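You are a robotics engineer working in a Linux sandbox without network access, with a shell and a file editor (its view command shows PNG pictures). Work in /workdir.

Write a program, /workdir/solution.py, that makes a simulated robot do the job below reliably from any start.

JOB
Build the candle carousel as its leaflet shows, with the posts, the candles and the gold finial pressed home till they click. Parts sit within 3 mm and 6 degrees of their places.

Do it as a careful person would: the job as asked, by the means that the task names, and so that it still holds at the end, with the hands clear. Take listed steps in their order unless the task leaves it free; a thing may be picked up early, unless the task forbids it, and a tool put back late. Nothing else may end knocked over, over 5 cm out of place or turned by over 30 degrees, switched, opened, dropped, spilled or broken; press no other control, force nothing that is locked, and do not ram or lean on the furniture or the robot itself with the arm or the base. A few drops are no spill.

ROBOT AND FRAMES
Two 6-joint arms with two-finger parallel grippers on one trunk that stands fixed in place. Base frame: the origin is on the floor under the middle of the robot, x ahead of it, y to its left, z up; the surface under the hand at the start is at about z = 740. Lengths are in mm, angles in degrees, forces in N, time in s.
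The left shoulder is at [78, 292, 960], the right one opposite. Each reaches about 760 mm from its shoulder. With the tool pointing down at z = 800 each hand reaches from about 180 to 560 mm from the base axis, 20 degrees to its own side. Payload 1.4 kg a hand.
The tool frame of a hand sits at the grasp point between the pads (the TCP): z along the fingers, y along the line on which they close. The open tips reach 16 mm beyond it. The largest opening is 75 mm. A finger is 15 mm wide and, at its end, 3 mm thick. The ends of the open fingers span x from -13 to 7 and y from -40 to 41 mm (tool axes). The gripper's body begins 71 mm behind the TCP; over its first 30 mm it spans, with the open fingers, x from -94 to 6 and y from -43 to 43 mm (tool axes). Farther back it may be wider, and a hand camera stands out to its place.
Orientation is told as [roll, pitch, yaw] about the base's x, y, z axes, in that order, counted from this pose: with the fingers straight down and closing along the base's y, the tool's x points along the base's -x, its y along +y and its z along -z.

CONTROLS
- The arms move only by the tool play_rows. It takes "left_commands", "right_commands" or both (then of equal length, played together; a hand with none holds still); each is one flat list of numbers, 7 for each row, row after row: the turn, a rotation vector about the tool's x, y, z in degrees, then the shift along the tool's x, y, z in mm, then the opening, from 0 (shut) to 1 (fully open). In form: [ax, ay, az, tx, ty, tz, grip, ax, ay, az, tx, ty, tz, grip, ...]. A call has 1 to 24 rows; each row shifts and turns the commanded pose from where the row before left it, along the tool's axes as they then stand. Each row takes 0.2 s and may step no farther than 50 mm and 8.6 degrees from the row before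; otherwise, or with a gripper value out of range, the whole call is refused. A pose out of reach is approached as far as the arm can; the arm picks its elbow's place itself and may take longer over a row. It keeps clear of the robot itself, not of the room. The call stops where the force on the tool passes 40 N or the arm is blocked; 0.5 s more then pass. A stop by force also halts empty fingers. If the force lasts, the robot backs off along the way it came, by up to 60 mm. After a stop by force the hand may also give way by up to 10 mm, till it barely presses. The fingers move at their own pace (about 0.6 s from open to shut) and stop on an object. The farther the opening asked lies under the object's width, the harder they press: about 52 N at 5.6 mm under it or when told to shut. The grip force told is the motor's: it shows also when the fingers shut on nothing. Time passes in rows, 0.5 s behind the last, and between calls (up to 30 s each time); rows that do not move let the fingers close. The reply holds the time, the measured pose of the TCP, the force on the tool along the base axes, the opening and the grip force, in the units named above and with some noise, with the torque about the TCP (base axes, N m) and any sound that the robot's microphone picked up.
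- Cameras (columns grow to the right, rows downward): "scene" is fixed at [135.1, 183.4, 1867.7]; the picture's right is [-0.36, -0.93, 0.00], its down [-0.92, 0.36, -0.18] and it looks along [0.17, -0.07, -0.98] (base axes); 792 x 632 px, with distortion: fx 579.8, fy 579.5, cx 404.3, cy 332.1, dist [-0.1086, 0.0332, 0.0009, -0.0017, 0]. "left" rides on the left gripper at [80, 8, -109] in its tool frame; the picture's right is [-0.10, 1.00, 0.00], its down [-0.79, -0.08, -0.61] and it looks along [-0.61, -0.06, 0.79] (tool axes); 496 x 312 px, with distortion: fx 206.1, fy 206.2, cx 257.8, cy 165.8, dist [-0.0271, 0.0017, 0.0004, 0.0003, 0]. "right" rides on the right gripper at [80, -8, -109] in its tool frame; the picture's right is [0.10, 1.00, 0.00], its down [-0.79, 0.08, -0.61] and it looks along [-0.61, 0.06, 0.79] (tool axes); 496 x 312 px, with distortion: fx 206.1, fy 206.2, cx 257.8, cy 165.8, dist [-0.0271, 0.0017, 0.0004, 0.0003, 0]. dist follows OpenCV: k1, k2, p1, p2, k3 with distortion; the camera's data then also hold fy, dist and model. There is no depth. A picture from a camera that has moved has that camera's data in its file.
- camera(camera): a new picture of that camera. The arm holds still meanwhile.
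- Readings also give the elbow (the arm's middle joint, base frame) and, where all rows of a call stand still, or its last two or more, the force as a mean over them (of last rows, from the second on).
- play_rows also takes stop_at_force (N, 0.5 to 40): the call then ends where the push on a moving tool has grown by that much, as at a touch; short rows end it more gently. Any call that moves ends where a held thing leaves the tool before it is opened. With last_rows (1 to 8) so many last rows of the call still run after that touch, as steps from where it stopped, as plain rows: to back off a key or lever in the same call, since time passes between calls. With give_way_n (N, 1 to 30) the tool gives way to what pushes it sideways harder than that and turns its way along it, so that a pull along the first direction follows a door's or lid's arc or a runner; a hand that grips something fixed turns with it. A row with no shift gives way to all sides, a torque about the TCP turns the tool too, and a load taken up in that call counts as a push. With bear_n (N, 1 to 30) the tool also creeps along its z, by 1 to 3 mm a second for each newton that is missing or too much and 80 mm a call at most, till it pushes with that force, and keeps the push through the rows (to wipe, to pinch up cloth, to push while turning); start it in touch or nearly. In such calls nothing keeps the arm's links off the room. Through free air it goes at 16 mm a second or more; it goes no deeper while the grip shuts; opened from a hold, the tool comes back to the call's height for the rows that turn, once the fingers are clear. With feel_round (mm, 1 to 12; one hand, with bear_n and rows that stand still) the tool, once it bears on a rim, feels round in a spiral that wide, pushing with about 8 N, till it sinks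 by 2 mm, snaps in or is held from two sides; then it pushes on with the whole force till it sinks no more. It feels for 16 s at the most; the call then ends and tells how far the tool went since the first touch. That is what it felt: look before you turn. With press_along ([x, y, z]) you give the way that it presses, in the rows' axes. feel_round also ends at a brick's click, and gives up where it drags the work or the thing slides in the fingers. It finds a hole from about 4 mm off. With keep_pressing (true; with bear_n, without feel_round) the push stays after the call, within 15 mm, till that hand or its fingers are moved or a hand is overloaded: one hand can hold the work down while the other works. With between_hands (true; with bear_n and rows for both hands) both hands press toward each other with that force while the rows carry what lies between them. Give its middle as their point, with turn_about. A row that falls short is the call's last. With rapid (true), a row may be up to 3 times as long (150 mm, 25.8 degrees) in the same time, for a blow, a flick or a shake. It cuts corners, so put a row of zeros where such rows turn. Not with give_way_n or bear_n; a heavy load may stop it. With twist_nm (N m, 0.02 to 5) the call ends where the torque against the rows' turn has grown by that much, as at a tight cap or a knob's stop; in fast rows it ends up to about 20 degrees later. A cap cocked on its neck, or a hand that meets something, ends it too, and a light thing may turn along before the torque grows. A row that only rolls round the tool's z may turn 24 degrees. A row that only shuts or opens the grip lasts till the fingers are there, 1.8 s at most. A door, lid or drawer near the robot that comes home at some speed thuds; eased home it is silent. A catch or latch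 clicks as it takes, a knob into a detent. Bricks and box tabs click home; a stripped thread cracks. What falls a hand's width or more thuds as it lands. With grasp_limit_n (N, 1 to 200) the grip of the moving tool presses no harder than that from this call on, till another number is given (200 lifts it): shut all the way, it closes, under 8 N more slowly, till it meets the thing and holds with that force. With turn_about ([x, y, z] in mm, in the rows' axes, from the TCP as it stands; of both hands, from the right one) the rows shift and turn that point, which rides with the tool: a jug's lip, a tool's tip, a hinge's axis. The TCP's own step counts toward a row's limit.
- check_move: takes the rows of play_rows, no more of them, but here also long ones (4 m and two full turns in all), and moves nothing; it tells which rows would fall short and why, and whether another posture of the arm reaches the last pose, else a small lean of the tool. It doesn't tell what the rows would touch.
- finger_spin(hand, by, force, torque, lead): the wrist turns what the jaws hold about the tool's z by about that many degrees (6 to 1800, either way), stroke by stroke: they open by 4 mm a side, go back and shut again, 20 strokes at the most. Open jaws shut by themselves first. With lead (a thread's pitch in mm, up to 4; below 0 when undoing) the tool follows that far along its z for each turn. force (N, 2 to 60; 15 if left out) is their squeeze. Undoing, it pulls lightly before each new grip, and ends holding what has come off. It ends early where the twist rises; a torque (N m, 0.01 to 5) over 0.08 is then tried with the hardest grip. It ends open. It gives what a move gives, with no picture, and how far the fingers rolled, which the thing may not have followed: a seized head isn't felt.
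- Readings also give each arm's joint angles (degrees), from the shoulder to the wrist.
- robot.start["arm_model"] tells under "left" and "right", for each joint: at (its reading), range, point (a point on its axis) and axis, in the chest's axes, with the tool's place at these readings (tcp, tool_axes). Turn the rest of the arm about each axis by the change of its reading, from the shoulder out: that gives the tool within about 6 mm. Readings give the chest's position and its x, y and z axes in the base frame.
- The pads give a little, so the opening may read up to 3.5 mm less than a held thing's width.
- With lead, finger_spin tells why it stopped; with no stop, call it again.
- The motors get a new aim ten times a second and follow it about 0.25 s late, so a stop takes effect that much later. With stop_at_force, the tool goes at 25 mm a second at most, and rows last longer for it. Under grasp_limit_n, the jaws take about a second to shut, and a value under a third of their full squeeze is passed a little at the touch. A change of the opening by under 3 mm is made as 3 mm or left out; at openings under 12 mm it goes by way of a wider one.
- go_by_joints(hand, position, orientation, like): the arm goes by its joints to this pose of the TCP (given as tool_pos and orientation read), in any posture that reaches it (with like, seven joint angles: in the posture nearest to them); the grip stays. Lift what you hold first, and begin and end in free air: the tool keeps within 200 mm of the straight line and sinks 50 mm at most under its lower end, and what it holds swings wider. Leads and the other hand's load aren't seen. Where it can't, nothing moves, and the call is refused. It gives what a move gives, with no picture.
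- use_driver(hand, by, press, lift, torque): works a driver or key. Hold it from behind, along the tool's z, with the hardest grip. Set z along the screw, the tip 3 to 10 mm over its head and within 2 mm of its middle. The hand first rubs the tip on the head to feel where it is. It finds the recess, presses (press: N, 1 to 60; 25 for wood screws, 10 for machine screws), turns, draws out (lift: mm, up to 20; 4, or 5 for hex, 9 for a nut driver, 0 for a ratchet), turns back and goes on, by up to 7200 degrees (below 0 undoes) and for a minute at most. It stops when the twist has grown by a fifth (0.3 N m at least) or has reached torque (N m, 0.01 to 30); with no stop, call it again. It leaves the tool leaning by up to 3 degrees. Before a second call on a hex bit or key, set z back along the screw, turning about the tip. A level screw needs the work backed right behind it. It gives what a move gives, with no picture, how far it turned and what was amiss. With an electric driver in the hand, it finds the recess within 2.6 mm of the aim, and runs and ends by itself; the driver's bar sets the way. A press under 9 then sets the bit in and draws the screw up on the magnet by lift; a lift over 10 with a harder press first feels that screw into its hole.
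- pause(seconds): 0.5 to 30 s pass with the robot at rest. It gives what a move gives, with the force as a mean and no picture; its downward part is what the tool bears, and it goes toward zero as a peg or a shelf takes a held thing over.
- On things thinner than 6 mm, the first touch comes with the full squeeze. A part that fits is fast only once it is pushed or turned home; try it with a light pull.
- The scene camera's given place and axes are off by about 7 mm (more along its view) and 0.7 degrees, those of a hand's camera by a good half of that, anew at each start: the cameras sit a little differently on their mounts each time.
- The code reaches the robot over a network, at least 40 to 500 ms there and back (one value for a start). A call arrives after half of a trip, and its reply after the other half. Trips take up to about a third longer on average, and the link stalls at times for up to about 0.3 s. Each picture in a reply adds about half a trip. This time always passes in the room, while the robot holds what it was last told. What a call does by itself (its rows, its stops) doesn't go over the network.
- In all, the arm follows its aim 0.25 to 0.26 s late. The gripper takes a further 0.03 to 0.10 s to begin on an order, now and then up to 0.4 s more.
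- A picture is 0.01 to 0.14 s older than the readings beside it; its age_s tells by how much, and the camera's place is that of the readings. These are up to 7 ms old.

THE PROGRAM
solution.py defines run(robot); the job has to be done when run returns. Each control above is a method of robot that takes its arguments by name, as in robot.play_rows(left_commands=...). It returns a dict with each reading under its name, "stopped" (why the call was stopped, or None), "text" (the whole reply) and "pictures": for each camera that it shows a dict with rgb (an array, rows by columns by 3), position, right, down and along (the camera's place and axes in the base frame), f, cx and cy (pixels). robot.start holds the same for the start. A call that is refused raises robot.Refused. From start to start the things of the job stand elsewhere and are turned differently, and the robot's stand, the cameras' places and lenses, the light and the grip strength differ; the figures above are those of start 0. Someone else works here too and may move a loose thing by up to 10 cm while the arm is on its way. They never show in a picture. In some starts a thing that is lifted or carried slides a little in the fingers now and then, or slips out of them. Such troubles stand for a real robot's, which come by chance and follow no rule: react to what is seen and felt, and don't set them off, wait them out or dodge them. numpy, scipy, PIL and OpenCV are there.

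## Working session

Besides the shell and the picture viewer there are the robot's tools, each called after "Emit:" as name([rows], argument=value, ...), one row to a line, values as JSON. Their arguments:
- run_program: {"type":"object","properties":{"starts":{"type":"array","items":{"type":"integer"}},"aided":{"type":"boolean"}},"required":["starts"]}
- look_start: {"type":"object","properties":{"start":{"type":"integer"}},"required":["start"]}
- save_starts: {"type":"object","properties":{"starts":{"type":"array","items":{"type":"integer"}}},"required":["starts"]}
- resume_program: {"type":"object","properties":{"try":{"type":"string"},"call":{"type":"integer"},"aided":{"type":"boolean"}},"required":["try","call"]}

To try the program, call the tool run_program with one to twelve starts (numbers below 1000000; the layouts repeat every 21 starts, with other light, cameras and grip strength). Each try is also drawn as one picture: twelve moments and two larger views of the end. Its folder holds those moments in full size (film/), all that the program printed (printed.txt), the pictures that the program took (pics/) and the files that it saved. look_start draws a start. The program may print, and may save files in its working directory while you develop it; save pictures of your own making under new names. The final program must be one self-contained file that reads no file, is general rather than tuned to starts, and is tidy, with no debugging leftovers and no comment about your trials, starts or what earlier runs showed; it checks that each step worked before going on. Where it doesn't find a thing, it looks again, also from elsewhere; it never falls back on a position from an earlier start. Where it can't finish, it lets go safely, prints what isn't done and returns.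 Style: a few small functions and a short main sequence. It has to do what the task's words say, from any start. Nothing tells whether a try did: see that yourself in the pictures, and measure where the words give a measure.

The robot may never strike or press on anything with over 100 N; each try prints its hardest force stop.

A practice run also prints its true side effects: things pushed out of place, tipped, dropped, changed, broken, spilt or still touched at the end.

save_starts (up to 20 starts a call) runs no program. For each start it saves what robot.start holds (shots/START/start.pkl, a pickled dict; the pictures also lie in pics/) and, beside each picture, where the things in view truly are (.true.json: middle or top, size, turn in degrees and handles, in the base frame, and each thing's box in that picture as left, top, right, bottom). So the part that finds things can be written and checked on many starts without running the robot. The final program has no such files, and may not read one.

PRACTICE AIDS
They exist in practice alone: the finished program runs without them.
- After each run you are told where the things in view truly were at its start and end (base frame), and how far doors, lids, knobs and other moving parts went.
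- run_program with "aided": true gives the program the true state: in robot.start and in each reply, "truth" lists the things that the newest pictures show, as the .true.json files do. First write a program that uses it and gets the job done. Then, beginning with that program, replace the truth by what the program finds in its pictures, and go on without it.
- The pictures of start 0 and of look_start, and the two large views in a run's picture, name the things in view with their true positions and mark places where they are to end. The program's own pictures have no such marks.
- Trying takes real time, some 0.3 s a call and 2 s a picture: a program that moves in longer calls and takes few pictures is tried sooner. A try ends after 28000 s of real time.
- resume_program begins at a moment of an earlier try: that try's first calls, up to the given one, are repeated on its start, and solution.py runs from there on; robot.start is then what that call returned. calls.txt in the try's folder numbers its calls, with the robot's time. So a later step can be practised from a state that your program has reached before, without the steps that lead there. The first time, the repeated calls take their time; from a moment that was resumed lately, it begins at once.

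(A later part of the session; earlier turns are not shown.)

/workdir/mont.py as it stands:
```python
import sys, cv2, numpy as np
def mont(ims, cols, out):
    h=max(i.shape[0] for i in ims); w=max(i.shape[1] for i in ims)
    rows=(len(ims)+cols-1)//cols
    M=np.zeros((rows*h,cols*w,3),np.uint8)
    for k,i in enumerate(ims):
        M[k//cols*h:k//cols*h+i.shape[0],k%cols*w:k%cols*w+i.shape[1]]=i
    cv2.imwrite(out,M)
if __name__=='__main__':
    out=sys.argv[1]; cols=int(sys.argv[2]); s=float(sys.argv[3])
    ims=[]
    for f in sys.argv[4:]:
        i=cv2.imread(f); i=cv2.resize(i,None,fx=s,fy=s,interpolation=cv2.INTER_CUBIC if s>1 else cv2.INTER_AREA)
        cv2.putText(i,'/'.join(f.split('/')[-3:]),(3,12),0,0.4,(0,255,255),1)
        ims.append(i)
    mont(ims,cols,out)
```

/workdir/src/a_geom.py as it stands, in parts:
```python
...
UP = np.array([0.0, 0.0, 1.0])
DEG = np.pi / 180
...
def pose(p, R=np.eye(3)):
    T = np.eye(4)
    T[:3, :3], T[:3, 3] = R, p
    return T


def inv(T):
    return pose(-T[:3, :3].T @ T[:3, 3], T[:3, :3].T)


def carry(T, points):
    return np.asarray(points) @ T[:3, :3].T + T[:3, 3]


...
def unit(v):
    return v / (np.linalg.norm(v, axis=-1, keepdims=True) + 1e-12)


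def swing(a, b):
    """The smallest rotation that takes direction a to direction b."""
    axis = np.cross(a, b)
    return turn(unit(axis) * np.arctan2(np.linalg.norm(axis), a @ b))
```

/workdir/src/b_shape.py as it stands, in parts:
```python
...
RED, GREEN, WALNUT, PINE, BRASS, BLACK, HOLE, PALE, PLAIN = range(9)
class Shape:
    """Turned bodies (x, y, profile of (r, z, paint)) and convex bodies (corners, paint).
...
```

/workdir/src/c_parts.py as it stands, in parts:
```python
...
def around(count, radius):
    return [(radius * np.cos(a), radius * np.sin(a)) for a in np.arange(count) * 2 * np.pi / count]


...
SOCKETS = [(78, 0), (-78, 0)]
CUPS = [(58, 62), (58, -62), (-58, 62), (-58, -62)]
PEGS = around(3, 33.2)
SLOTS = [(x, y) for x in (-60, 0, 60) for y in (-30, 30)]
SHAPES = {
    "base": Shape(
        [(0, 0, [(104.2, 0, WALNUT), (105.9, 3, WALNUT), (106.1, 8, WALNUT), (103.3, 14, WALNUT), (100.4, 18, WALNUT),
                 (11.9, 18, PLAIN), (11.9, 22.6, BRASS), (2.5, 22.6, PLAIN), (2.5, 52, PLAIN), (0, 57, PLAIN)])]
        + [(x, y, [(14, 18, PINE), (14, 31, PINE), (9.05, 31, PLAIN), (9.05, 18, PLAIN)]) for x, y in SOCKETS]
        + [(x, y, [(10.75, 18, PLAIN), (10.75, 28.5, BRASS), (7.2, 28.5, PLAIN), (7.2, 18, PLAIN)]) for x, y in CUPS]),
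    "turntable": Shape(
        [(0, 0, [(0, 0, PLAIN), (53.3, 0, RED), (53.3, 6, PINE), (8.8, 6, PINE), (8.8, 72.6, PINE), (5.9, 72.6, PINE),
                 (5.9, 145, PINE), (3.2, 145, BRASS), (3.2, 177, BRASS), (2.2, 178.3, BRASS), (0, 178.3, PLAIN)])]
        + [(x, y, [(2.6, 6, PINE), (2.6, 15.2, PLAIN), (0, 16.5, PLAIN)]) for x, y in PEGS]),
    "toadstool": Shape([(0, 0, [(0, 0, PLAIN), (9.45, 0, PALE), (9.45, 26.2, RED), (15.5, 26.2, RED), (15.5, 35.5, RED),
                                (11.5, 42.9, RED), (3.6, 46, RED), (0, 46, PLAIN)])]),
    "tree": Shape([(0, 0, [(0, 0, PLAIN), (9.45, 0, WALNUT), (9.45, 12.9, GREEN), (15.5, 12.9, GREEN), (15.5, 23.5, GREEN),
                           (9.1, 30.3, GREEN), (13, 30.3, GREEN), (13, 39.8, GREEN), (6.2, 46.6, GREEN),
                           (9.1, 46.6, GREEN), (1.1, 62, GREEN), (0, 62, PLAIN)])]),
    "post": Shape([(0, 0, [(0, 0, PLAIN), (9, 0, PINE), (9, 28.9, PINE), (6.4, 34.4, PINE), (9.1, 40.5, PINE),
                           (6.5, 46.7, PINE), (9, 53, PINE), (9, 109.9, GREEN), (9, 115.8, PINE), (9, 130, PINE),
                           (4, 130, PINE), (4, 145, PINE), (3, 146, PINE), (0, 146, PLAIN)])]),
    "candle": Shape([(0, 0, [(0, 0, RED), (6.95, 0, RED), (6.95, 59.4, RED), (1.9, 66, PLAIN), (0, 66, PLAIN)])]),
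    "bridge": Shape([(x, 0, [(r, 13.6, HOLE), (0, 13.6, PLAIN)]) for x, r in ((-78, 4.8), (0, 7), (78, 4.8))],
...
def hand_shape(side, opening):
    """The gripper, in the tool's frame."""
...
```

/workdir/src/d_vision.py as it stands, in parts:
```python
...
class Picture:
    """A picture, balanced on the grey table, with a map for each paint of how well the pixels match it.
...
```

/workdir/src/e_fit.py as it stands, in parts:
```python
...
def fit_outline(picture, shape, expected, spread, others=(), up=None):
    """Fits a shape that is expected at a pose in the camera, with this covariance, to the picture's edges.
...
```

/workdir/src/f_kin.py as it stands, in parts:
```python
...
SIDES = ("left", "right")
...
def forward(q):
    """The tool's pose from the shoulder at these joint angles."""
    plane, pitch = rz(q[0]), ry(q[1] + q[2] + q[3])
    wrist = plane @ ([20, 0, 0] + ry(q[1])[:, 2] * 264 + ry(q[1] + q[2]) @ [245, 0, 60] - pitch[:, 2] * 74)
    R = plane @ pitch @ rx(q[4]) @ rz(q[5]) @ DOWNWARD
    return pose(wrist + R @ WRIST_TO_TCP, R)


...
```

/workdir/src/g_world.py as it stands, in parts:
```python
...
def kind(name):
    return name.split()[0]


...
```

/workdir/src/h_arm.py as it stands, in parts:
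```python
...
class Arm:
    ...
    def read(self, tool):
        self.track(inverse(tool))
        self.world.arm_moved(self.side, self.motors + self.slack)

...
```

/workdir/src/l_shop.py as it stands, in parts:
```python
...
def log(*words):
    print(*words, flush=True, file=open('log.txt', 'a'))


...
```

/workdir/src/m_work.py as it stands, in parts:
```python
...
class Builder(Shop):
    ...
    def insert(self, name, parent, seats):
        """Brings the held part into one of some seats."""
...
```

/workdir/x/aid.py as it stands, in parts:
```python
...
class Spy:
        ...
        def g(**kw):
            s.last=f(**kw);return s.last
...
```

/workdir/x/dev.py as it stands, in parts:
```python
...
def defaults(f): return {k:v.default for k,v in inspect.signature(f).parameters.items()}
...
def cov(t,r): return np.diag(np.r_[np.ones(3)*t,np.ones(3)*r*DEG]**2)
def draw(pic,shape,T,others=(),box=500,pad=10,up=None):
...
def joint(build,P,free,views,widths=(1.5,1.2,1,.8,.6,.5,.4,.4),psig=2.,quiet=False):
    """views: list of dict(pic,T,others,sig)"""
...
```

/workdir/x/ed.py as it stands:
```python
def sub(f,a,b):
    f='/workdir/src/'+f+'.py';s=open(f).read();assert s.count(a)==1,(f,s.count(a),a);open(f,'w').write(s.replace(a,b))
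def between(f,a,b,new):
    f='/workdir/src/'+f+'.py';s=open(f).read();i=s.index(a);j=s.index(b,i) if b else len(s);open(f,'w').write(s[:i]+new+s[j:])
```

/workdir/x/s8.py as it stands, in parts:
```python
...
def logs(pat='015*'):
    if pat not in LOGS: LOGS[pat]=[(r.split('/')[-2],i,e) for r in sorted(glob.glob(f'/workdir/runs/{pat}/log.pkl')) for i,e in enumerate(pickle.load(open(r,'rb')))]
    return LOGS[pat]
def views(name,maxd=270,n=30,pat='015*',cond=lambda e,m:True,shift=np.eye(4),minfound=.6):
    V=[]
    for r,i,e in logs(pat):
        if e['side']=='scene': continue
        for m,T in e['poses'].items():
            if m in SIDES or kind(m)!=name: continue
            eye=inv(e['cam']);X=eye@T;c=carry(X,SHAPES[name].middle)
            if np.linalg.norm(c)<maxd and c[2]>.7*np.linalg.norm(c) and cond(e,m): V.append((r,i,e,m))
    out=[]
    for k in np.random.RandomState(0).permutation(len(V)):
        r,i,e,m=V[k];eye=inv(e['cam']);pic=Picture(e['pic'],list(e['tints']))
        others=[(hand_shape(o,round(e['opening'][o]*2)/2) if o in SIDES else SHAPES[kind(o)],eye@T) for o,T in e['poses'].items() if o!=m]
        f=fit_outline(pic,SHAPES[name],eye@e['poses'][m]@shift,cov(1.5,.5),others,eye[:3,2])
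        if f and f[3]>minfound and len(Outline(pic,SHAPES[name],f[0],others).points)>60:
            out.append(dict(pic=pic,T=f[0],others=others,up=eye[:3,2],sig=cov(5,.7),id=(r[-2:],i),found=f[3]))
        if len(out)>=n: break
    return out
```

View /workdir/v/a.png

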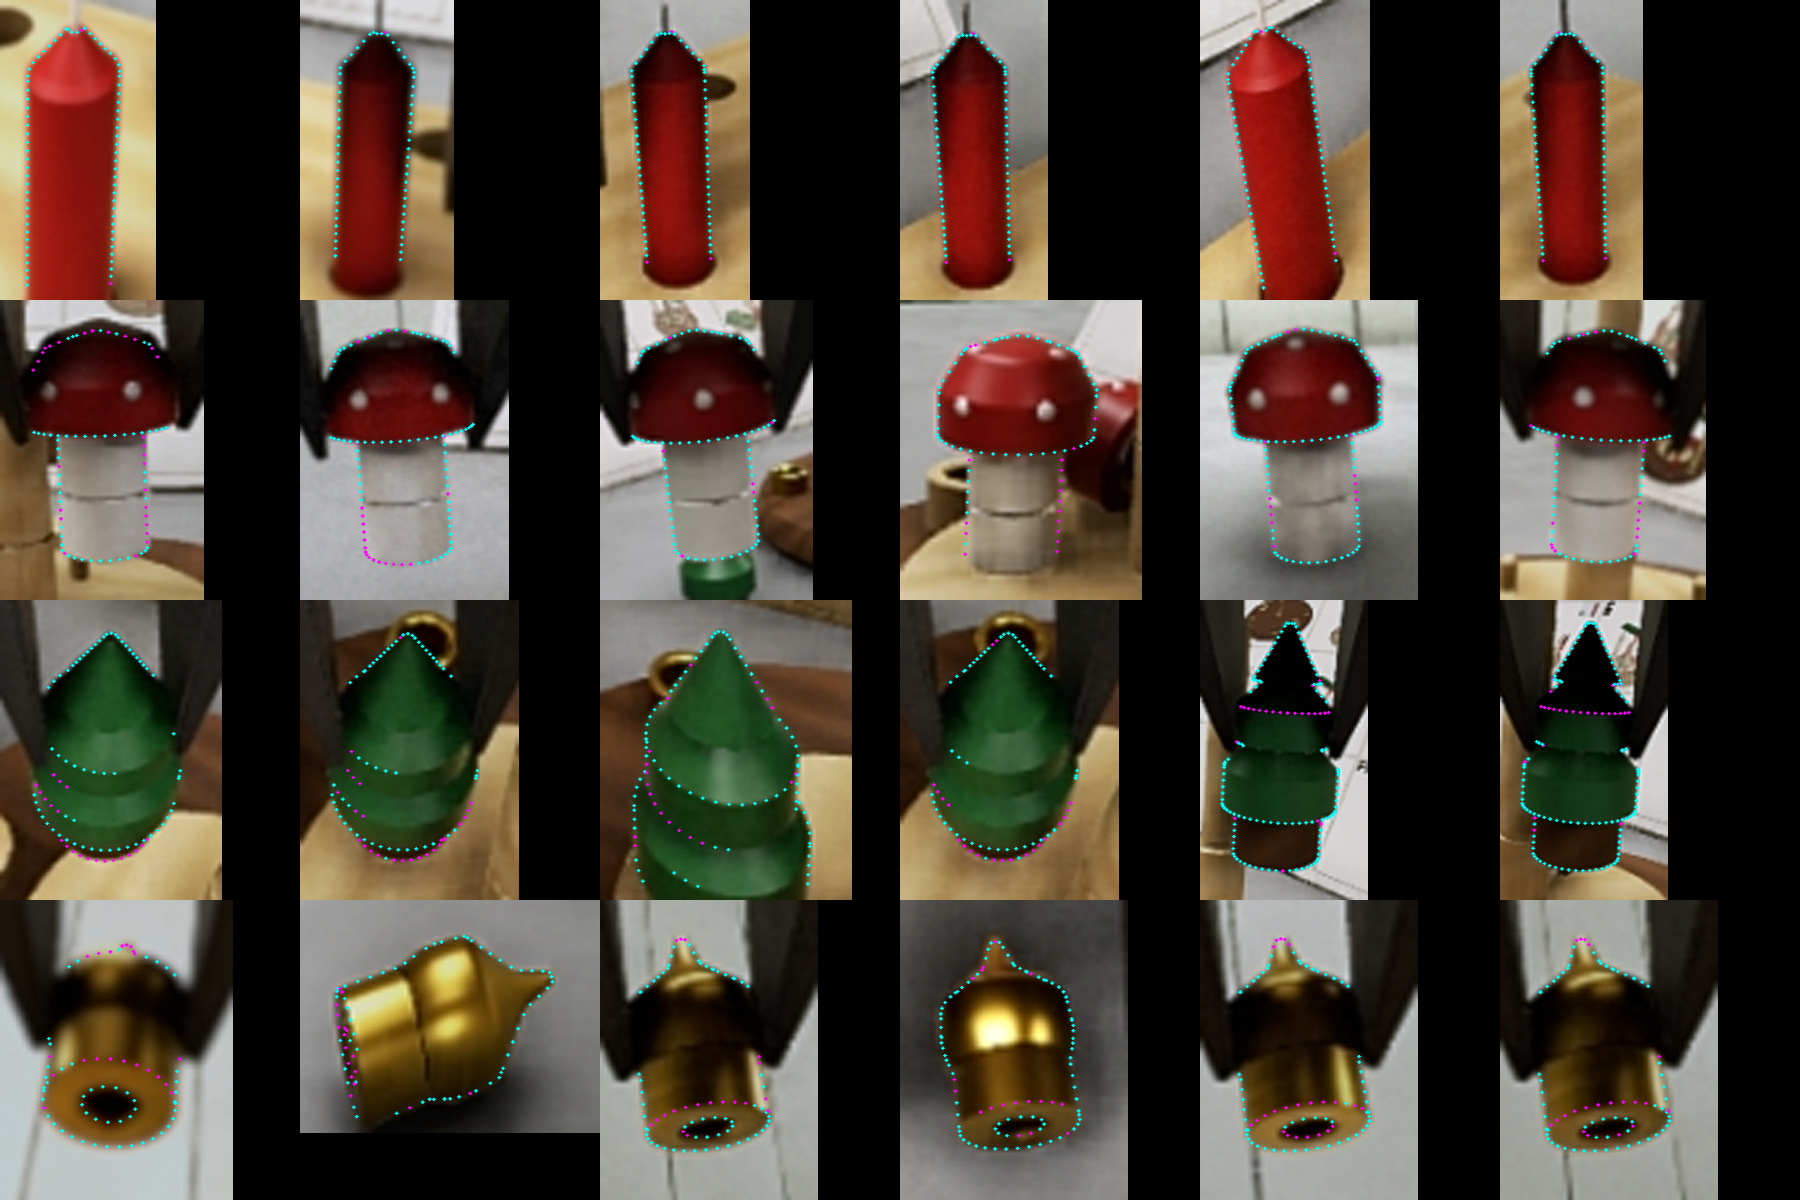

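```bash
cd /workdir && python3 - <<'E'
import re,glob
for f in sorted(glob.glob('runs/015_*/log.txt')):
    print(f);cur=''
    line=''
    for l in open(f):
        l=re.sub(r' +',' ',l).replace('[ ','[').strip('\n')
        m=re.match(r'(turntable|toadstool \d|tree|post \d|candle \d|bridge|fan|finial) (\d+) (left|right) (-?\d+)',l)
        if m: cur=f'{m[1][:4]}{m[1][-1]} {m[3][0]}{m[4]}'
        m=re.match(r' (hover|near|enter|push|MISS) off \[(.*?)\].*F \[(.*?)\]',l)
        if m:
            v=[float(x) for x in m[2].split()];F=float(m[3].split(',')[2])
            if m[1]=='hover': line=cur
            elif m[1]=='MISS': print(line,'MISS')
            else: line+=' %s(%.1f %.1f %.1f|%.0f)'%(m[1][0],*v,F)
        m=re.match(r' down \[(.*?)\]',l)
        if m: line+=' d(%.1f %.1f %.1f)'%tuple(float(x) for x in m[1].split())
        if l.startswith(' seated'): print(line,'OK' if l.endswith('True') else 'LOST')
E
```

```text
runs/015_start40/log.txt
turne l20 n(0.3 0.2 37.4|-1) e(-0.9 0.3 28.0|1) d(-0.2 -0.7 1.1) OK
toad1 l46 n(-1.2 0.7 10.4|1) e(0.8 0.9 5.6|3) d(1.2 -0.2 -1.2) OK
toad2 l0 n(-1.8 1.5 11.6|1) e(0.1 1.9 6.9|2) d(0.5 0.3 5.2) LOST
runs/015_start42/log.txt
turne l20 n(-0.6 -0.2 38.0|0) e(-0.4 0.1 29.3|0) d(0.7 0.4 0.7) OK
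toad1 l46 n(0.6 -1.4 14.4|1) e(4.4 -0.5 11.8|6) p(3.4 -0.2 3.2|5) d(3.5 0.2 3.6) OK
toad2 l46 n(0.5 0.1 13.5|2) e(0.8 -0.2 6.2|1) d(6.8 -3.5 4.9) LOST
treee l0 n(1.5 1.8 14.7|0) e(3.3 1.2 9.3|2) p(3.5 0.8 8.3|6) MISS
treee l0 n(-0.9 -0.6 10.4|1) e(-0.1 -1.1 10.0|2) p(-0.1 -0.9 8.7|7) MISS
treee l0 n(-0.4 2.3 12.0|-1) e(2.4 0.8 9.7|2) p(2.5 0.8 8.4|6) MISS
treee l0 n(-1.4 -0.7 10.9|0) e(-0.8 -1.8 9.7|2) p(-0.8 -1.6 8.7|7) MISS
treee l0 n(2.7 0.9 12.5|1) e(4.8 2.1 10.1|4) p(4.6 0.5 9.7|8) MISS
treee l0 n(-1.9 0.2 11.8|-1) e(-0.4 -1.0 9.4|4) p(-0.6 0.1 8.7|7) MISS
treee l0 n(3.7 -1.0 13.6|0) e(6.3 0.8 10.5|4) p(6.2 -1.0 10.1|8) MISS
treee l0 n(2.1 2.6 14.4|-0) e(5.2 2.0 10.6|3) p(5.3 3.3 9.9|6) MISS
treee l0 n(1.9 -0.1 12.6|1) e(2.1 -1.0 11.5|2) p(2.2 0.2 10.4|8) MISS
treee l0 n(1.6 0.2 11.8|0) e(-0.8 0.2 2.3|0) d(1.3 -0.2 0.1) OK
post2 l40 n(-0.2 0.8 14.6|-0) e(0.7 -0.2 6.4|2) d(1.1 -1.0 0.2) OK
post1 r40 n(0.6 0.2 15.6|1) e(1.5 0.2 10.1|3) p(1.7 -0.6 0.9|2) d(0.6 1.6 0.3) OK
cand3 l25 n(2.0 -0.7 13.9|1) e(-0.8 -0.4 4.8|1) d(0.2 -0.3 -0.1) OK
cand4 l25 n(-0.5 -1.2 11.2|1) e(1.5 -0.3 7.3|4) d(1.8 -0.4 6.1) OK
cand1 r25 n(0.0 0.5 12.2|-1) e(0.2 0.5 4.5|-0) d(-0.1 0.7 4.0) LOST
cand2 l25 n(0.4 -0.6 12.8|10) e(0.5 -0.1 12.0|16) p(0.6 -0.6 11.5|25) MISS
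cand2 l25 n(1.3 -0.5 13.1|9) e(1.0 0.1 12.2|16) p(1.5 0.2 11.4|24) MISS
cand2 l25 n(-1.3 0.0 8.8|-0) e(-1.5 0.3 1.2|2) d(-0.8 0.5 -0.3) OK
bride l15 n(1.5 0.1 21.1|6) e(4.0 0.0 20.7|9) p(-0.5 0.1 0.4|3) d(-0.4 0.3 -0.6) OK
fann l35 n(-3.5 1.7 31.0|2) e(-3.5 0.1 26.0|1) d(0.3 0.1 0.2) OK
runs/015_start45/log.txt
turne l20 n(-1.2 -0.1 35.7|0) e(0.3 0.1 29.6|-1) d(-0.1 0.7 0.7) OK
toad1 r46 n(-2.6 -1.0 10.4|2) e(1.3 -1.0 6.8|3) d(2.1 0.9 -1.1) OK
toad2 l46 n(-0.2 -0.7 12.3|1) e(0.9 -0.5 6.1|1) d(3.7 -4.6 2.6) OK
runs/015_start57/log.txt
turne l30 n(-2.5 -0.0 35.7|0) e(-1.4 -0.4 29.6|1) d(0.1 1.4 0.7) OK
toad1 r46 n(-1.0 0.5 12.5|1) e(-2.4 0.6 5.0|4) d(-2.1 -2.5 3.3) OK
toad2 l46 n(-1.9 1.8 11.2|1) e(0.9 0.1 6.6|2) d(1.1 0.0 -1.6) OK
```

```bash
cd /workdir && cat x/r3.py x/r5.py x/f2.py; cut -c1-160 runs/012_start2/printed.txt | head -70
```

```text
def run(robot):
    robot=Spy(robot);W=World(robot.start);put_truth(W,TRUTH);arms={s:Arm(robot,W,s) for s in SIDES}
    def park(a):
        sg=1 if a.side=='left' else -1
        T=pose(SHOULDERS[a.side]+rz(sg*55*DEG)@[250,0,70],facing(sg*55*DEG,0));a.move(lifted(a.pose(),max(0,1020-a.pose()[2,3])),T,step=40)
    def go(a,T,**k): a.move(*Room(W,a.side).route(a.pose(),T,W.hands[a.side]),**k)
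    def look(a,*names):
        p=a.picture();print('look',[W.observe(p,a.side+' camera',n,.45) for n in (a.side,)+names])
    def rec(a,tag):
        r=a.reply;LOG.append(dict(tag=tag,aim=inverse(a.aim)[0],q=a.motors.copy(),F=r['left_contact_force'],M=r['left_moment'],T=a.pose()))
        print(tag,'t',r['t'],'pos',a.pose()[:3,3],'aim-read',D(gap(forward(a.motors),a.aim)),'F',r['left_contact_force'],r['stopped'])
    try:
        for a in arms.values(): park(a)
        a=arms['left'];P=W.pose('base')[:3,3]
        go(a,view_pose(W,'left',P,330,-10*DEG,25*DEG,38*DEG));look(a,'base','tree','turntable')
        go(a,view_pose(W,'left',P,260,-50*DEG,20*DEG,45*DEG));look(a,'base','tree','turntable')
        a.opening=0
        T=pose([480,345,775],facing(0,30*DEG));go(a,T);rec(a,'over')
        for k in range(1,13):
            a.play([lifted(a.aim,-7)]*3);rec(a,'down')
        for k in range(1,13):
            a.play([lifted(a.aim,7)]*3);rec(a,'up')
        a.move(T);rec(a,'over')
        a.play([lifted(a.aim,-5*k) for k in range(1,16)],stop_at_force=6);rec(a,'stop6');print(a.reply['text'][:200])
        a.play([a.aim]*3);rec(a,'still')
        a.play([lifted(a.aim,30)]*3);rec(a,'up30')
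        a.move(T);rec(a,'over');a.move(lifted(T,-15));rec(a,'over')
        for f in (8,25):
            a.play([a.aim]*8,bear_n=f,press_along=list(-a.pose()[2,:3]));rec(a,'bear');print(a.reply['text'][:300])
            a.play([a.aim]*3);rec(a,'still')
        a.play([lifted(a.aim,30)]*3);rec(a,'up30')
        a.opening=30;a.move(lifted(T,60));rec(a,'over')
        G=pose(W.pose('base')[:3,3]+[0,0,42],facing(-35*DEG,30*DEG));go(a,lifted(G,50));look(a,'base')
        G=pose(W.pose('base')[:3,3]+[0,0,42],facing(-35*DEG,30*DEG));a.move(G);a.opening=0;a.play([a.aim]);rec(a,'shut');print(a.reply['text'])
        a.move(lifted(G,15));rec(a,'lift')
        G=nudged(G,np.r_[-60,-30,0,0,0,40*DEG]);a.move(lifted(G,15),step=10);rec(a,'moved');a.move(G);rec(a,'down');a.opening=30;a.play([a.aim]);rec(a,'open');a.move(lifted(G,80))
    finally: dump()
def run(robot):
    W=World(robot.start);a=Arm(robot,W,'left');rng=np.random.default_rng(0)
    T=pose([470,60,900],facing(-30*DEG,40*DEG));a.move(lifted(a.pose(),20),lifted(T,40),T);q0=a.motors.copy()
    def go(tag,qs):
        r=a.play([forward(q) for q in qs]);LOG.append((tag,np.array(qs),a.motors.copy(),r['t'],r['left_tool_pos'],r['left_contact_force']))
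    try:
        go('init',[q0]*2)
        st=np.array([.04,.09,.06,.06,.06,.06])*DEG
        for k in list(range(1,21))+list(range(19,-21,-1))+list(range(-19,1)): go('A',[q0+k*st])
        for rep in (1,2):
            for k in range(10):
                c=q0+rng.normal(size=6)*.4*DEG
                go(f'B{rep}',[c+FRICTION*amp*(-1)**i for i,amp in enumerate(np.linspace(2,.6,10)) for _ in range(rep)]+[c,c])
        for n in (4,12):
            for k in range(10):
                c=q0+rng.normal(size=6)*.4*DEG
                go(f'C{n}',[c-FRICTION*2.2-.8*DEG]*3+[c-(FRICTION*2.2+.8*DEG)*(1-i/n)**1.5 for i in range(1,n+1)]+[c])
    finally: dump()
from dev import *
import lib0
lg=pickle.load(open('/workdir/runs/006_start36/log.pkl','rb'));l=lg[5];p=Picture(l['pic']);M=inv(lib0.read(l['read'],'left'))@p.stated
M=nudged(M,np.r_[-2.9,3.9,.1,.35*DEG,0,-.11*DEG]);print(M)
def tri(a,b,s):
    A=0;B=0
    for u,o in((a,75.1),(b,23)):
        d=M[:3,:3]@p.rays([u])[0];c=M[:3,3]-[0,s*o/2,0];Pj=np.eye(3)-np.outer(d,d);A=A+Pj;B=B+Pj@c
    return np.linalg.solve(A,B)
for n,a,b,s in[('tip',(196.6,143.1),(232.9,140.6),-1),('k1',(176.6,168.4),(219.6,165.1),-1),('k2',(109.1,229.6),(165.1,226.9),-1),('root',(99.9,242.9),(158.4,241.6),-1),('iroot',(143.9,242.4),(205.1,240.6),-1),('tip',(308.9,135.4),(270.9,137.9),1),('k1',(327.1,158.6),(282.6,161.1),1),('k2',(387.6,206.6),(327.6,212),1),('root',(416.4,251.4),(344.6,256.9),1)]: print(n,tri(a,b,s))
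def on(u,ax,v):
    d=M[:3,:3]@p.rays([u])[0];return M[:3,3]+d*(v-M[ax,3])/d[ax]
for u in[(200,149),(201.6,157),(202,180),(201,210),(200.3,240),(199.4,270.9)]: print('A back',on(u,1,-37.55))
for u in[(306.5,145),(307.5,160),(310,180),(314,210),(318,239)]: print('B back',on(u,1,37.55))
for u in[(253.4,244.6),(252.6,270),(154,272),(364,270),(199,271)]: print('x=6',on(u,0,6))
```

```bash
cd /workdir && python3 - <<'E'
exec(open('/workdir/x/dev.py').read())
for r in ('012_start2','012_start23'):
    L=pickle.load(open(f'runs/{r}/log.pkl','rb'));q0=L[0][1][0]
    A=[l for l in L if l[0]=='A']
    for j in range(6): print(r[-2:],'J',j+1,' '.join('%d'%round((l[2][j]-q0[j])/DEG*100) for l in A[:61]))
    for tag in ('B1','B2','C4','C12'):
        E=np.array([(l[2]-l[1][-1])/DEG for l in L if l[0]==tag]);X=np.array([forward(l[2])[:3,3]-forward(l[1][-1])[:3,3] for l in L if l[0]==tag])
        print(tag,'mean',E.mean(0),'sd',E.std(0),'xyz sd',X.std(0))
E
```

```text
t2 J 1 15 11 12 21 17 7 15 29 29 29 26 29 32 35 49 51 48 51 52 54 50 55 55 51 52 55 51 57 42 29 33 25 27 40 28 26 36 26 19 24 18 18 0 4 -9 -7 -16 -21 -24 -36 -36 -41 -42 -45 -42 -45 -49 -71 -65 -73 -66
t2 J 2 -6 0 -2 -3 1 3 -2 12 13 37 37 36 51 49 68 77 79 84 90 114 112 114 112 107 113 108 107 109 105 109 108 103 106 99 96 104 95 98 103 88 90 90 82 73 34 28 25 25 32 24 25 16 -3 -2 -10 -27 -27 -37 -37 -43 -61
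t2 J 3 -11 -7 -4 1 -7 -7 26 26 27 17 17 25 30 54 54 52 57 72 66 66 60 79 84 96 86 91 97 87 75 60 60 68 56 61 68 51 47 38 32 19 21 14 10 16 -2 1 3 1 -16 -75 -73 -71 -75 -74 -77 -84 -88 -113 -115 -121 -110
t2 J 4 17 58 57 32 46 44 36 42 40 76 76 68 80 67 88 103 116 106 125 121 140 128 125 79 91 82 76 84 61 83 82 70 79 70 47 65 58 54 55 3 -1 6 -2 -9 -42 -39 -58 -56 -46 -48 -52 -54 -52 -54 -53 -78 -83 -80 -78 -95 -128
t2 J 5 -3 3 8 5 8 14 39 26 26 35 37 42 39 37 40 90 92 96 95 110 107 104 103 91 90 95 91 76 86 97 95 94 92 61 55 56 46 34 48 8 28 28 21 2 -7 -8 -2 -5 -29 -21 -21 -24 -43 -41 -63 -60 -74 -56 -70 -108 -123
t2 J 6 -4 -8 -1 7 11 18 13 10 10 10 12 57 55 53 59 73 76 82 82 104 100 96 96 91 90 95 91 69 81 83 81 78 76 75 51 53 53 37 42 13 26 26 17 5 -9 -10 -3 -7 -36 -27 -27 -31 -53 -51 -53 -73 -78 -69 -74 -82 -88
B1 mean [-0.07  0.15  0.17 -0.12 -0.05 -0.04] sd [0.18 0.12 0.34 0.3  0.14 0.15] xyz sd [0.7  1.38 1.52]
B2 mean [-0.01  0.03  0.21 -0.12 -0.14 -0.08] sd [0.1  0.17 0.26 0.24 0.11 0.12] xyz sd [1.25 0.62 1.42]
C4 mean [-0.25 -0.86 -0.16 -0.67 -0.48 -0.47] sd [0.13 0.15 0.24 0.28 0.17 0.11] xyz sd [1.12 0.86 1.13]
C12 mean [-0.2  -0.78  0.11 -0.72 -0.49 -0.48] sd [0.08 0.12 0.18 0.17 0.16 0.12] xyz sd [1.03 0.62 1.23]
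23 J 1 12 19 20 13 7 10 20 12 20 29 28 28 30 39 54 72 63 72 72 74 71 73 69 66 62 64 47 50 50 44 51 47 42 41 40 43 39 38 34 36 22 20 15 11 9 -2 -3 -6 -7 -7 -30 -36 -44 -45 -40 -40 -55 -53 -53 -59 -63
23 J 2 -3 -9 -7 -10 -4 -6 -1 15 14 34 33 36 77 81 80 88 97 96 98 118 123 122 125 115 114 116 119 118 119 114 114 108 114 114 107 106 103 103 108 107 101 88 80 76 64 65 48 37 38 40 19 18 23 -4 -22 -21 -46 -59 -65 -92 -90
23 J 3 -1 20 19 21 15 16 12 19 21 32 33 37 66 57 63 60 74 71 75 71 62 65 61 66 67 67 62 66 55 49 47 55 37 34 44 34 39 36 16 17 21 10 -16 -21 -31 -30 -33 -26 -28 -61 -56 -64 -70 -61 -63 -77 -93 -98 -100 -101 -97
23 J 4 -6 -11 -12 -12 9 10 20 26 25 64 64 58 88 102 97 122 109 113 107 151 156 153 154 150 150 148 99 96 107 97 100 87 100 102 89 69 58 60 46 45 38 2 5 -25 -13 -15 -15 -21 -20 -19 -34 -24 -22 -95 -94 -82 -91 -93 -94 -116 -123
23 J 5 9 4 4 17 14 18 12 37 21 31 40 40 62 53 50 45 79 64 64 65 73 72 69 76 73 72 77 75 75 73 63 60 63 64 65 54 24 24 23 23 25 11 8 1 -12 -2 -4 -25 -24 -56 -44 -47 -42 -41 -87 -87 -73 -81 -111 -107 -94
23 J 6 -1 -7 -8 21 18 24 16 23 16 18 42 42 50 52 47 41 89 82 82 73 84 83 78 88 83 81 86 84 84 80 66 61 65 66 67 64 50 51 22 21 24 16 13 15 -15 -14 -6 -19 -18 -33 -31 -35 -28 -28 -47 -47 -44 -53 -75 -71 -68
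B1 mean [-0.01  0.21 -0.01 -0.02 -0.01  0.06] sd [0.14 0.11 0.4  0.31 0.12 0.13] xyz sd [1.15 1.25 1.6 ]
B2 mean [ 0.06  0.18  0.05 -0.17 -0.12 -0.03] sd [0.1  0.32 0.26 0.15 0.1  0.12] xyz sd [0.73 0.94 1.64]
C4 mean [-0.23 -0.74 -0.32 -0.45 -0.45 -0.48] sd [0.07 0.16 0.25 0.26 0.06 0.15] xyz sd [0.58 0.58 1.37]
C12 mean [-0.14 -0.67 -0.28 -0.61 -0.43 -0.48] sd [0.09 0.12 0.16 0.14 0.1  0.09] xyz sd [0.43 0.68 0.7 ]
```

```bash
cd /workdir && python3 - <<'E'
import sys;sys.path.insert(0,'x')
from ed import *
between('c_parts','    "base": Shape(','    "turntable"','''    "base": Shape(
        [(0, 0, [(102.8, 0.4, WALNUT), (105.8, 5, WALNUT), (105.9, 10, WALNUT), (103.2, 16, WALNUT), (100.2, 20, WALNUT),
                 (11.9, 20, PLAIN), (11.9, 24.6, BRASS), (2.5, 24.6, PLAIN), (2.5, 52, PLAIN), (0, 57, PLAIN)])]
        + [(x, y, [(14, 20, PINE), (14, 33, PINE), (9.25, 33, PLAIN), (9.25, 20, PLAIN)]) for x, y in SOCKETS]
        + [(x, y, [(10.75, 20, PLAIN), (10.75, 30.7, BRASS), (7.2, 30.7, PLAIN), (7.2, 20, PLAIN)]) for x, y in CUPS]),
''')
E
cat > x/s11.py <<'E'
exec(open('/workdir/x/s8.py').read())
def tt(R=53,Rb=53.3,zb0=1.5,zb1=6.3,r1=8.8,z1=73.6,r2=5.9,z2=145.5,r3=3.2,z3=177,r4=1.6,H=179,pr=2.6,ph=17.5,pd=33.2):
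    return Shape([(0,0,[(0,0,PLAIN),(R,0,PLAIN),(Rb,zb0,RED),(Rb,zb1,PINE),(R,8,PINE),(r1,8,PINE),(r1,z1,PINE),(r2,z1,PINE),(r2,z2,PINE),(r3,z2,BRASS),(r3,z3,BRASS),(r4,H,BRASS),(0,H,PLAIN)])]+[(*p,[(pr,8,PINE),(pr,ph,PINE),(0,ph,0)]) for p in around(3,pd)])
V=views('turntable',300,45,cond=lambda e,m:abs(e['poses'][m][2,3]-763)<4,minfound=.65)
for v in V: v['T']=v['T']@pose([0,0,-2])
for v in V: v['others']=[(s,T@pose([0,0,-2]) if s is SHAPES['base'] else T) for s,T in v['others']]
P=joint(tt,defaults(tt),'Rb zb0 zb1 r1 z1 r2 z2 r3 z3 H pr ph pd'.split(),V,widths=(2,1.5,1.2,1,.8,.6,.5,.4,.4))
mont([draw(v['pic'],tt(**P),v['T'],v['others'],460,up=v['up']) for v in V[:8]],4,'/workdir/v/a.png')
E
time python3 x/s11.py
```

```text
rms 0.250 found 0.80 Rb=53.04 zb0=2.64 zb1=8.00 r1=8.90 z1=74.76 r2=5.93 z2=145.43 r3=3.44 z3=177.77 H=178.36 pr=2.68 ph=17.33 pd=32.95
real	0m25.542s
user	0m24.631s
sys	0m0.543s
```

View /workdir/v/a.png

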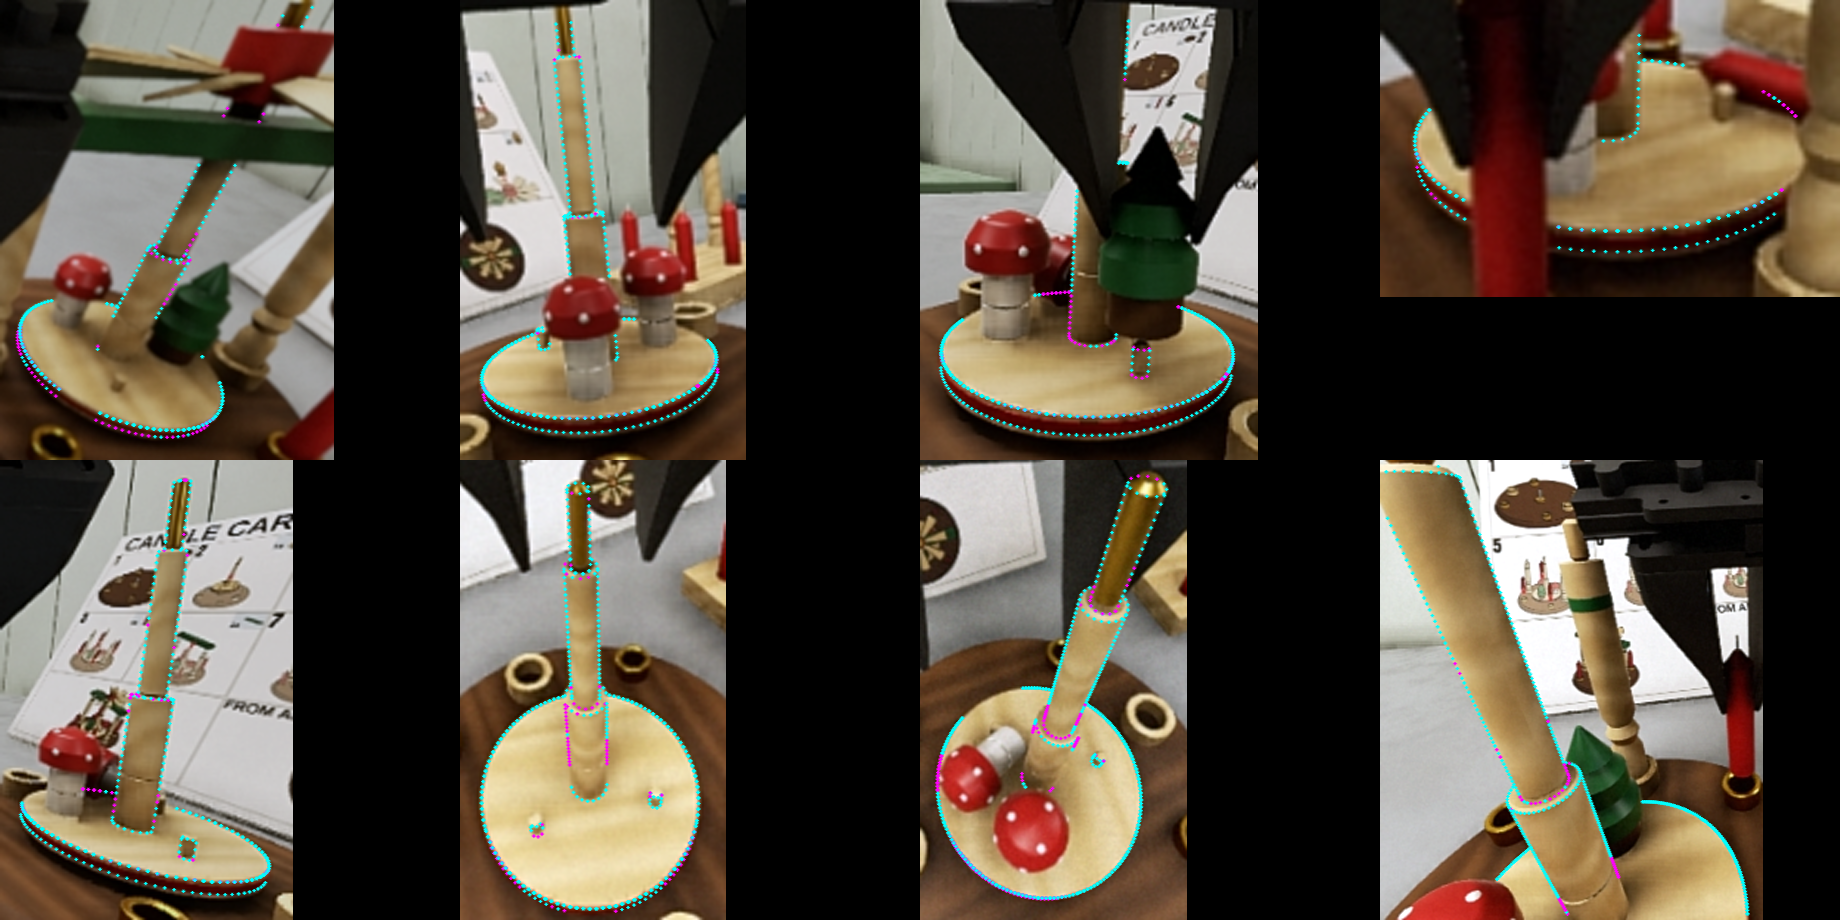

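```bash
cd /workdir && python3 - <<'E'
import sys;sys.path.insert(0,'x')
from ed import *
between('c_parts','    "turntable": Shape(','    "post"','''    "turntable": Shape(
        [(0, 0, [(0, 0, PLAIN), (53, 0, PLAIN), (53, 2.6, RED), (53, 8, PINE), (8.9, 8, PINE), (8.9, 74.8, PINE),
                 (5.9, 74.8, PINE), (5.9, 145.4, PINE), (3.4, 145.4, BRASS), (3.4, 177, BRASS), (1.8, 178.6, BRASS),
                 (0, 178.6, PLAIN)])]
        + [(x, y, [(2.7, 8, PINE), (2.7, 17.4, PLAIN), (0, 17.6, PLAIN)]) for x, y in PEGS]),
    "toadstool": Shape([(0, 0, [(0, 0, PLAIN), (9.25, 0, PALE), (9.25, 26.6, RED), (15.5, 26.6, RED), (15.5, 36.3, RED),
                                (11.2, 43.7, RED), (5.1, 45.9, RED), (0, 47.1, PLAIN)])]),
    "tree": Shape([(0, 0, [(0, 0, PLAIN), (11.8, 0, WALNUT), (11.8, 13.7, GREEN), (15.5, 13.7, GREEN), (15.5, 24.4, GREEN),
                           (8.9, 31.2, GREEN), (13, 31.2, GREEN), (13, 40.8, GREEN), (6.2, 47.7, GREEN),
                           (9.1, 47.7, GREEN), (1.1, 63.1, GREEN), (0, 63.1, PLAIN)])]),
''')
sub('c_parts','(6.95, 59.4, RED), (1.9, 66, PLAIN), (0, 66, PLAIN)','(6.95, 62, RED), (1.1, 69.7, PLAIN), (0, 69.7, PLAIN)')
sub('c_parts','around(3, 33.2)','around(3, 33)')
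E
sed -i 's/points)>60:/points)>minpts:/; s/minfound=.6):/minfound=.6,minpts=60):/' x/s8.py
cat > x/s12.py <<'E'
exec(open('/workdir/x/s8.py').read())
def candle(r=6.95,z1=62,r2=1.1,z2=69.7):
    return Shape([(0,0,[(0,0,RED),(r,0,RED),(r,z1,RED),(r2,z2,PLAIN),(0,z2,PLAIN)])])
V=views('candle',175,30,cond=lambda e,m:e['poses'][m][2,3]>770,minfound=.5,minpts=25);print(len(V))
joint(candle,defaults(candle),'z1 z2'.split(),V,widths=(3,2.5,2,1.5,1.2,1,.8,.6,.5,.4,.4))
# seated parts against the base in the same picture
R={}
for r,i,e in logs():
    if e['side']=='scene' or 'base' not in e['poses']: continue
    eye=inv(e['cam']);B0=e['poses']['base']
    if np.linalg.norm((eye@B0)[:3,3])>300: continue
    pic=Picture(e['pic'],list(e['tints']));Ps={m:T.copy() for m,T in e['poses'].items()};Ps['base']=B0@pose([0,0,-2])
    def oth(m): return [(hand_shape(o,round(e['opening'][o]*2)/2) if o in SIDES else SHAPES[kind(o)],eye@T) for o,T in Ps.items() if o!=m]
    f=fit_outline(pic,SHAPES['base'],eye@Ps['base'],cov(3,.5),oth('base'),eye[:3,2])
    if not f or f[3]<.7: continue
    B=f[0];Ps['base']=e['cam']@B;sd=np.sqrt(np.trace(np.linalg.inv(f[1]+np.linalg.inv(cov(3,.5)))[:3,:3]))
    if sd>.8: continue
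    for m,T in e['poses'].items():
        L=inv(B0)@T;k=kind(m)
        z={'turntable':22.6,'toadstool':28.6,'tree':28.6,'post':18,'candle':20,'bridge':148,'fan':167.6}.get(k)
        if z is None or abs(L[2,3]-z)>.7 or np.hypot(*L[:2,3])>90: continue
        zt={'turntable':25.5,'toadstool':33.5,'tree':33.5,'post':20,'candle':20,'bridge':150,'fan':171}[k]
        L=pose([*L[:2,3],zt],L[:3,:3]);g=fit_outline(pic,SHAPES[k],B@L,cov(3,.3),oth(m),eye[:3,2])
        if not g or g[3]<.6: continue
        mid=SHAPES[k].middle;c=carry(g[0],mid);ray=unit(c);C=np.linalg.inv(g[1]+np.linalg.inv(cov(3,.3)))[:3,:3]
        if np.sqrt(ray@C@ray)>1.8: continue
        d=c-carry(B@L,mid);rb=ray@B[:3,:3];db=d@B[:3,:3];h=unit(rb*[1,1,0]);along=db@h/(rb@h)
        R.setdefault(k,[]).append([np.linalg.norm(c),along/np.linalg.norm(c)*100,db[2]-along*rb[2],db@np.cross(UP,h),db[2]])
for k,v in R.items(): v=np.array(v);print(k,len(v),'dist, scale%, dz(after), lateral, dz',np.median(v,0),'sd',1.48*np.median(abs(v-np.median(v,0)),0))
E
time python3 x/s12.py
```

```text
16
rms 0.265 found 0.91 z1=63.19~0.3 z2=71.02~0.2
post 24 dist, scale%, dz(after), lateral, dz [179.48   1.52   0.25  -0.05  -0.68] sd [16.41  0.49  0.29  0.17  0.36]
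turntable 2 dist, scale%, dz(after), lateral, dz [206.26  -0.59  -1.06  -0.18  -0.25] sd [3.6  0.87 0.73 0.1  1.93]
real	0m18.897s
user	0m18.171s
sys	0m0.473s
```

```bash
cd /workdir && python3 - <<'E'
import sys;sys.path.insert(0,'x')
from ed import *
sub('c_parts','(6.95, 62, RED), (1.1, 69.7, PLAIN), (0, 69.7, PLAIN)','(6.95, 63.2, RED), (1.1, 71, PLAIN), (0, 71, PLAIN)')
s=open('x/s12.py').read()
s=s[:s.index('def candle')]+s[s.index('# seated'):]
s=s.replace('sd>.8','sd>1.3').replace('>1.8: continue','>2.6: continue').replace('f[3]<.7','f[3]<.6').replace('g[3]<.6','g[3]<.55')
s=s.replace("        L=pose([*L[:2,3],zt],L[:3,:3]);","""        if k in('toadstool','tree'): L[:2,3]=unit(L[:2,3])*33
        L=pose([*L[:2,3],zt],L[:3,:3]);Ps[m]=Ps['base']@L
        if k=='turntable': L=pose([0,0,zt],swing(L[:3,2],UP)@L[:3,:3])
        """)
open('x/s12.py','w').write(s)
E
time python3 x/s12.py
```

```text
turntable 4 dist, scale%, dz(after), lateral, dz [206.33  -1.09   0.02  -0.37   0.5 ] sd [29.2   0.44  0.61  0.14  0.49]
post 30 dist, scale%, dz(after), lateral, dz [183.3    1.44   0.27  -0.02  -0.63] sd [20.82  0.51  0.29  0.18  0.44]
candle 2 dist, scale%, dz(after), lateral, dz [188.34  -0.31  -0.24  -0.45  -0.  ] sd [13.61  0.01  0.34  0.3   0.24]
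fan 2 dist, scale%, dz(after), lateral, dz [199.39   0.1   -1.65  -1.44  -1.62] sd [1.99 0.59 0.15 0.96 0.01]
bridge 1 dist, scale%, dz(after), lateral, dz [211.76  -1.48  -0.02   0.49   0.67] sd [0. 0. 0. 0. 0.]
toadstool 1 dist, scale%, dz(after), lateral, dz [257.29   1.05  -1.93  -0.45  -4.15] sd [0. 0. 0. 0. 0.]
real	0m16.168s
user	0m15.852s
sys	0m0.234s
```

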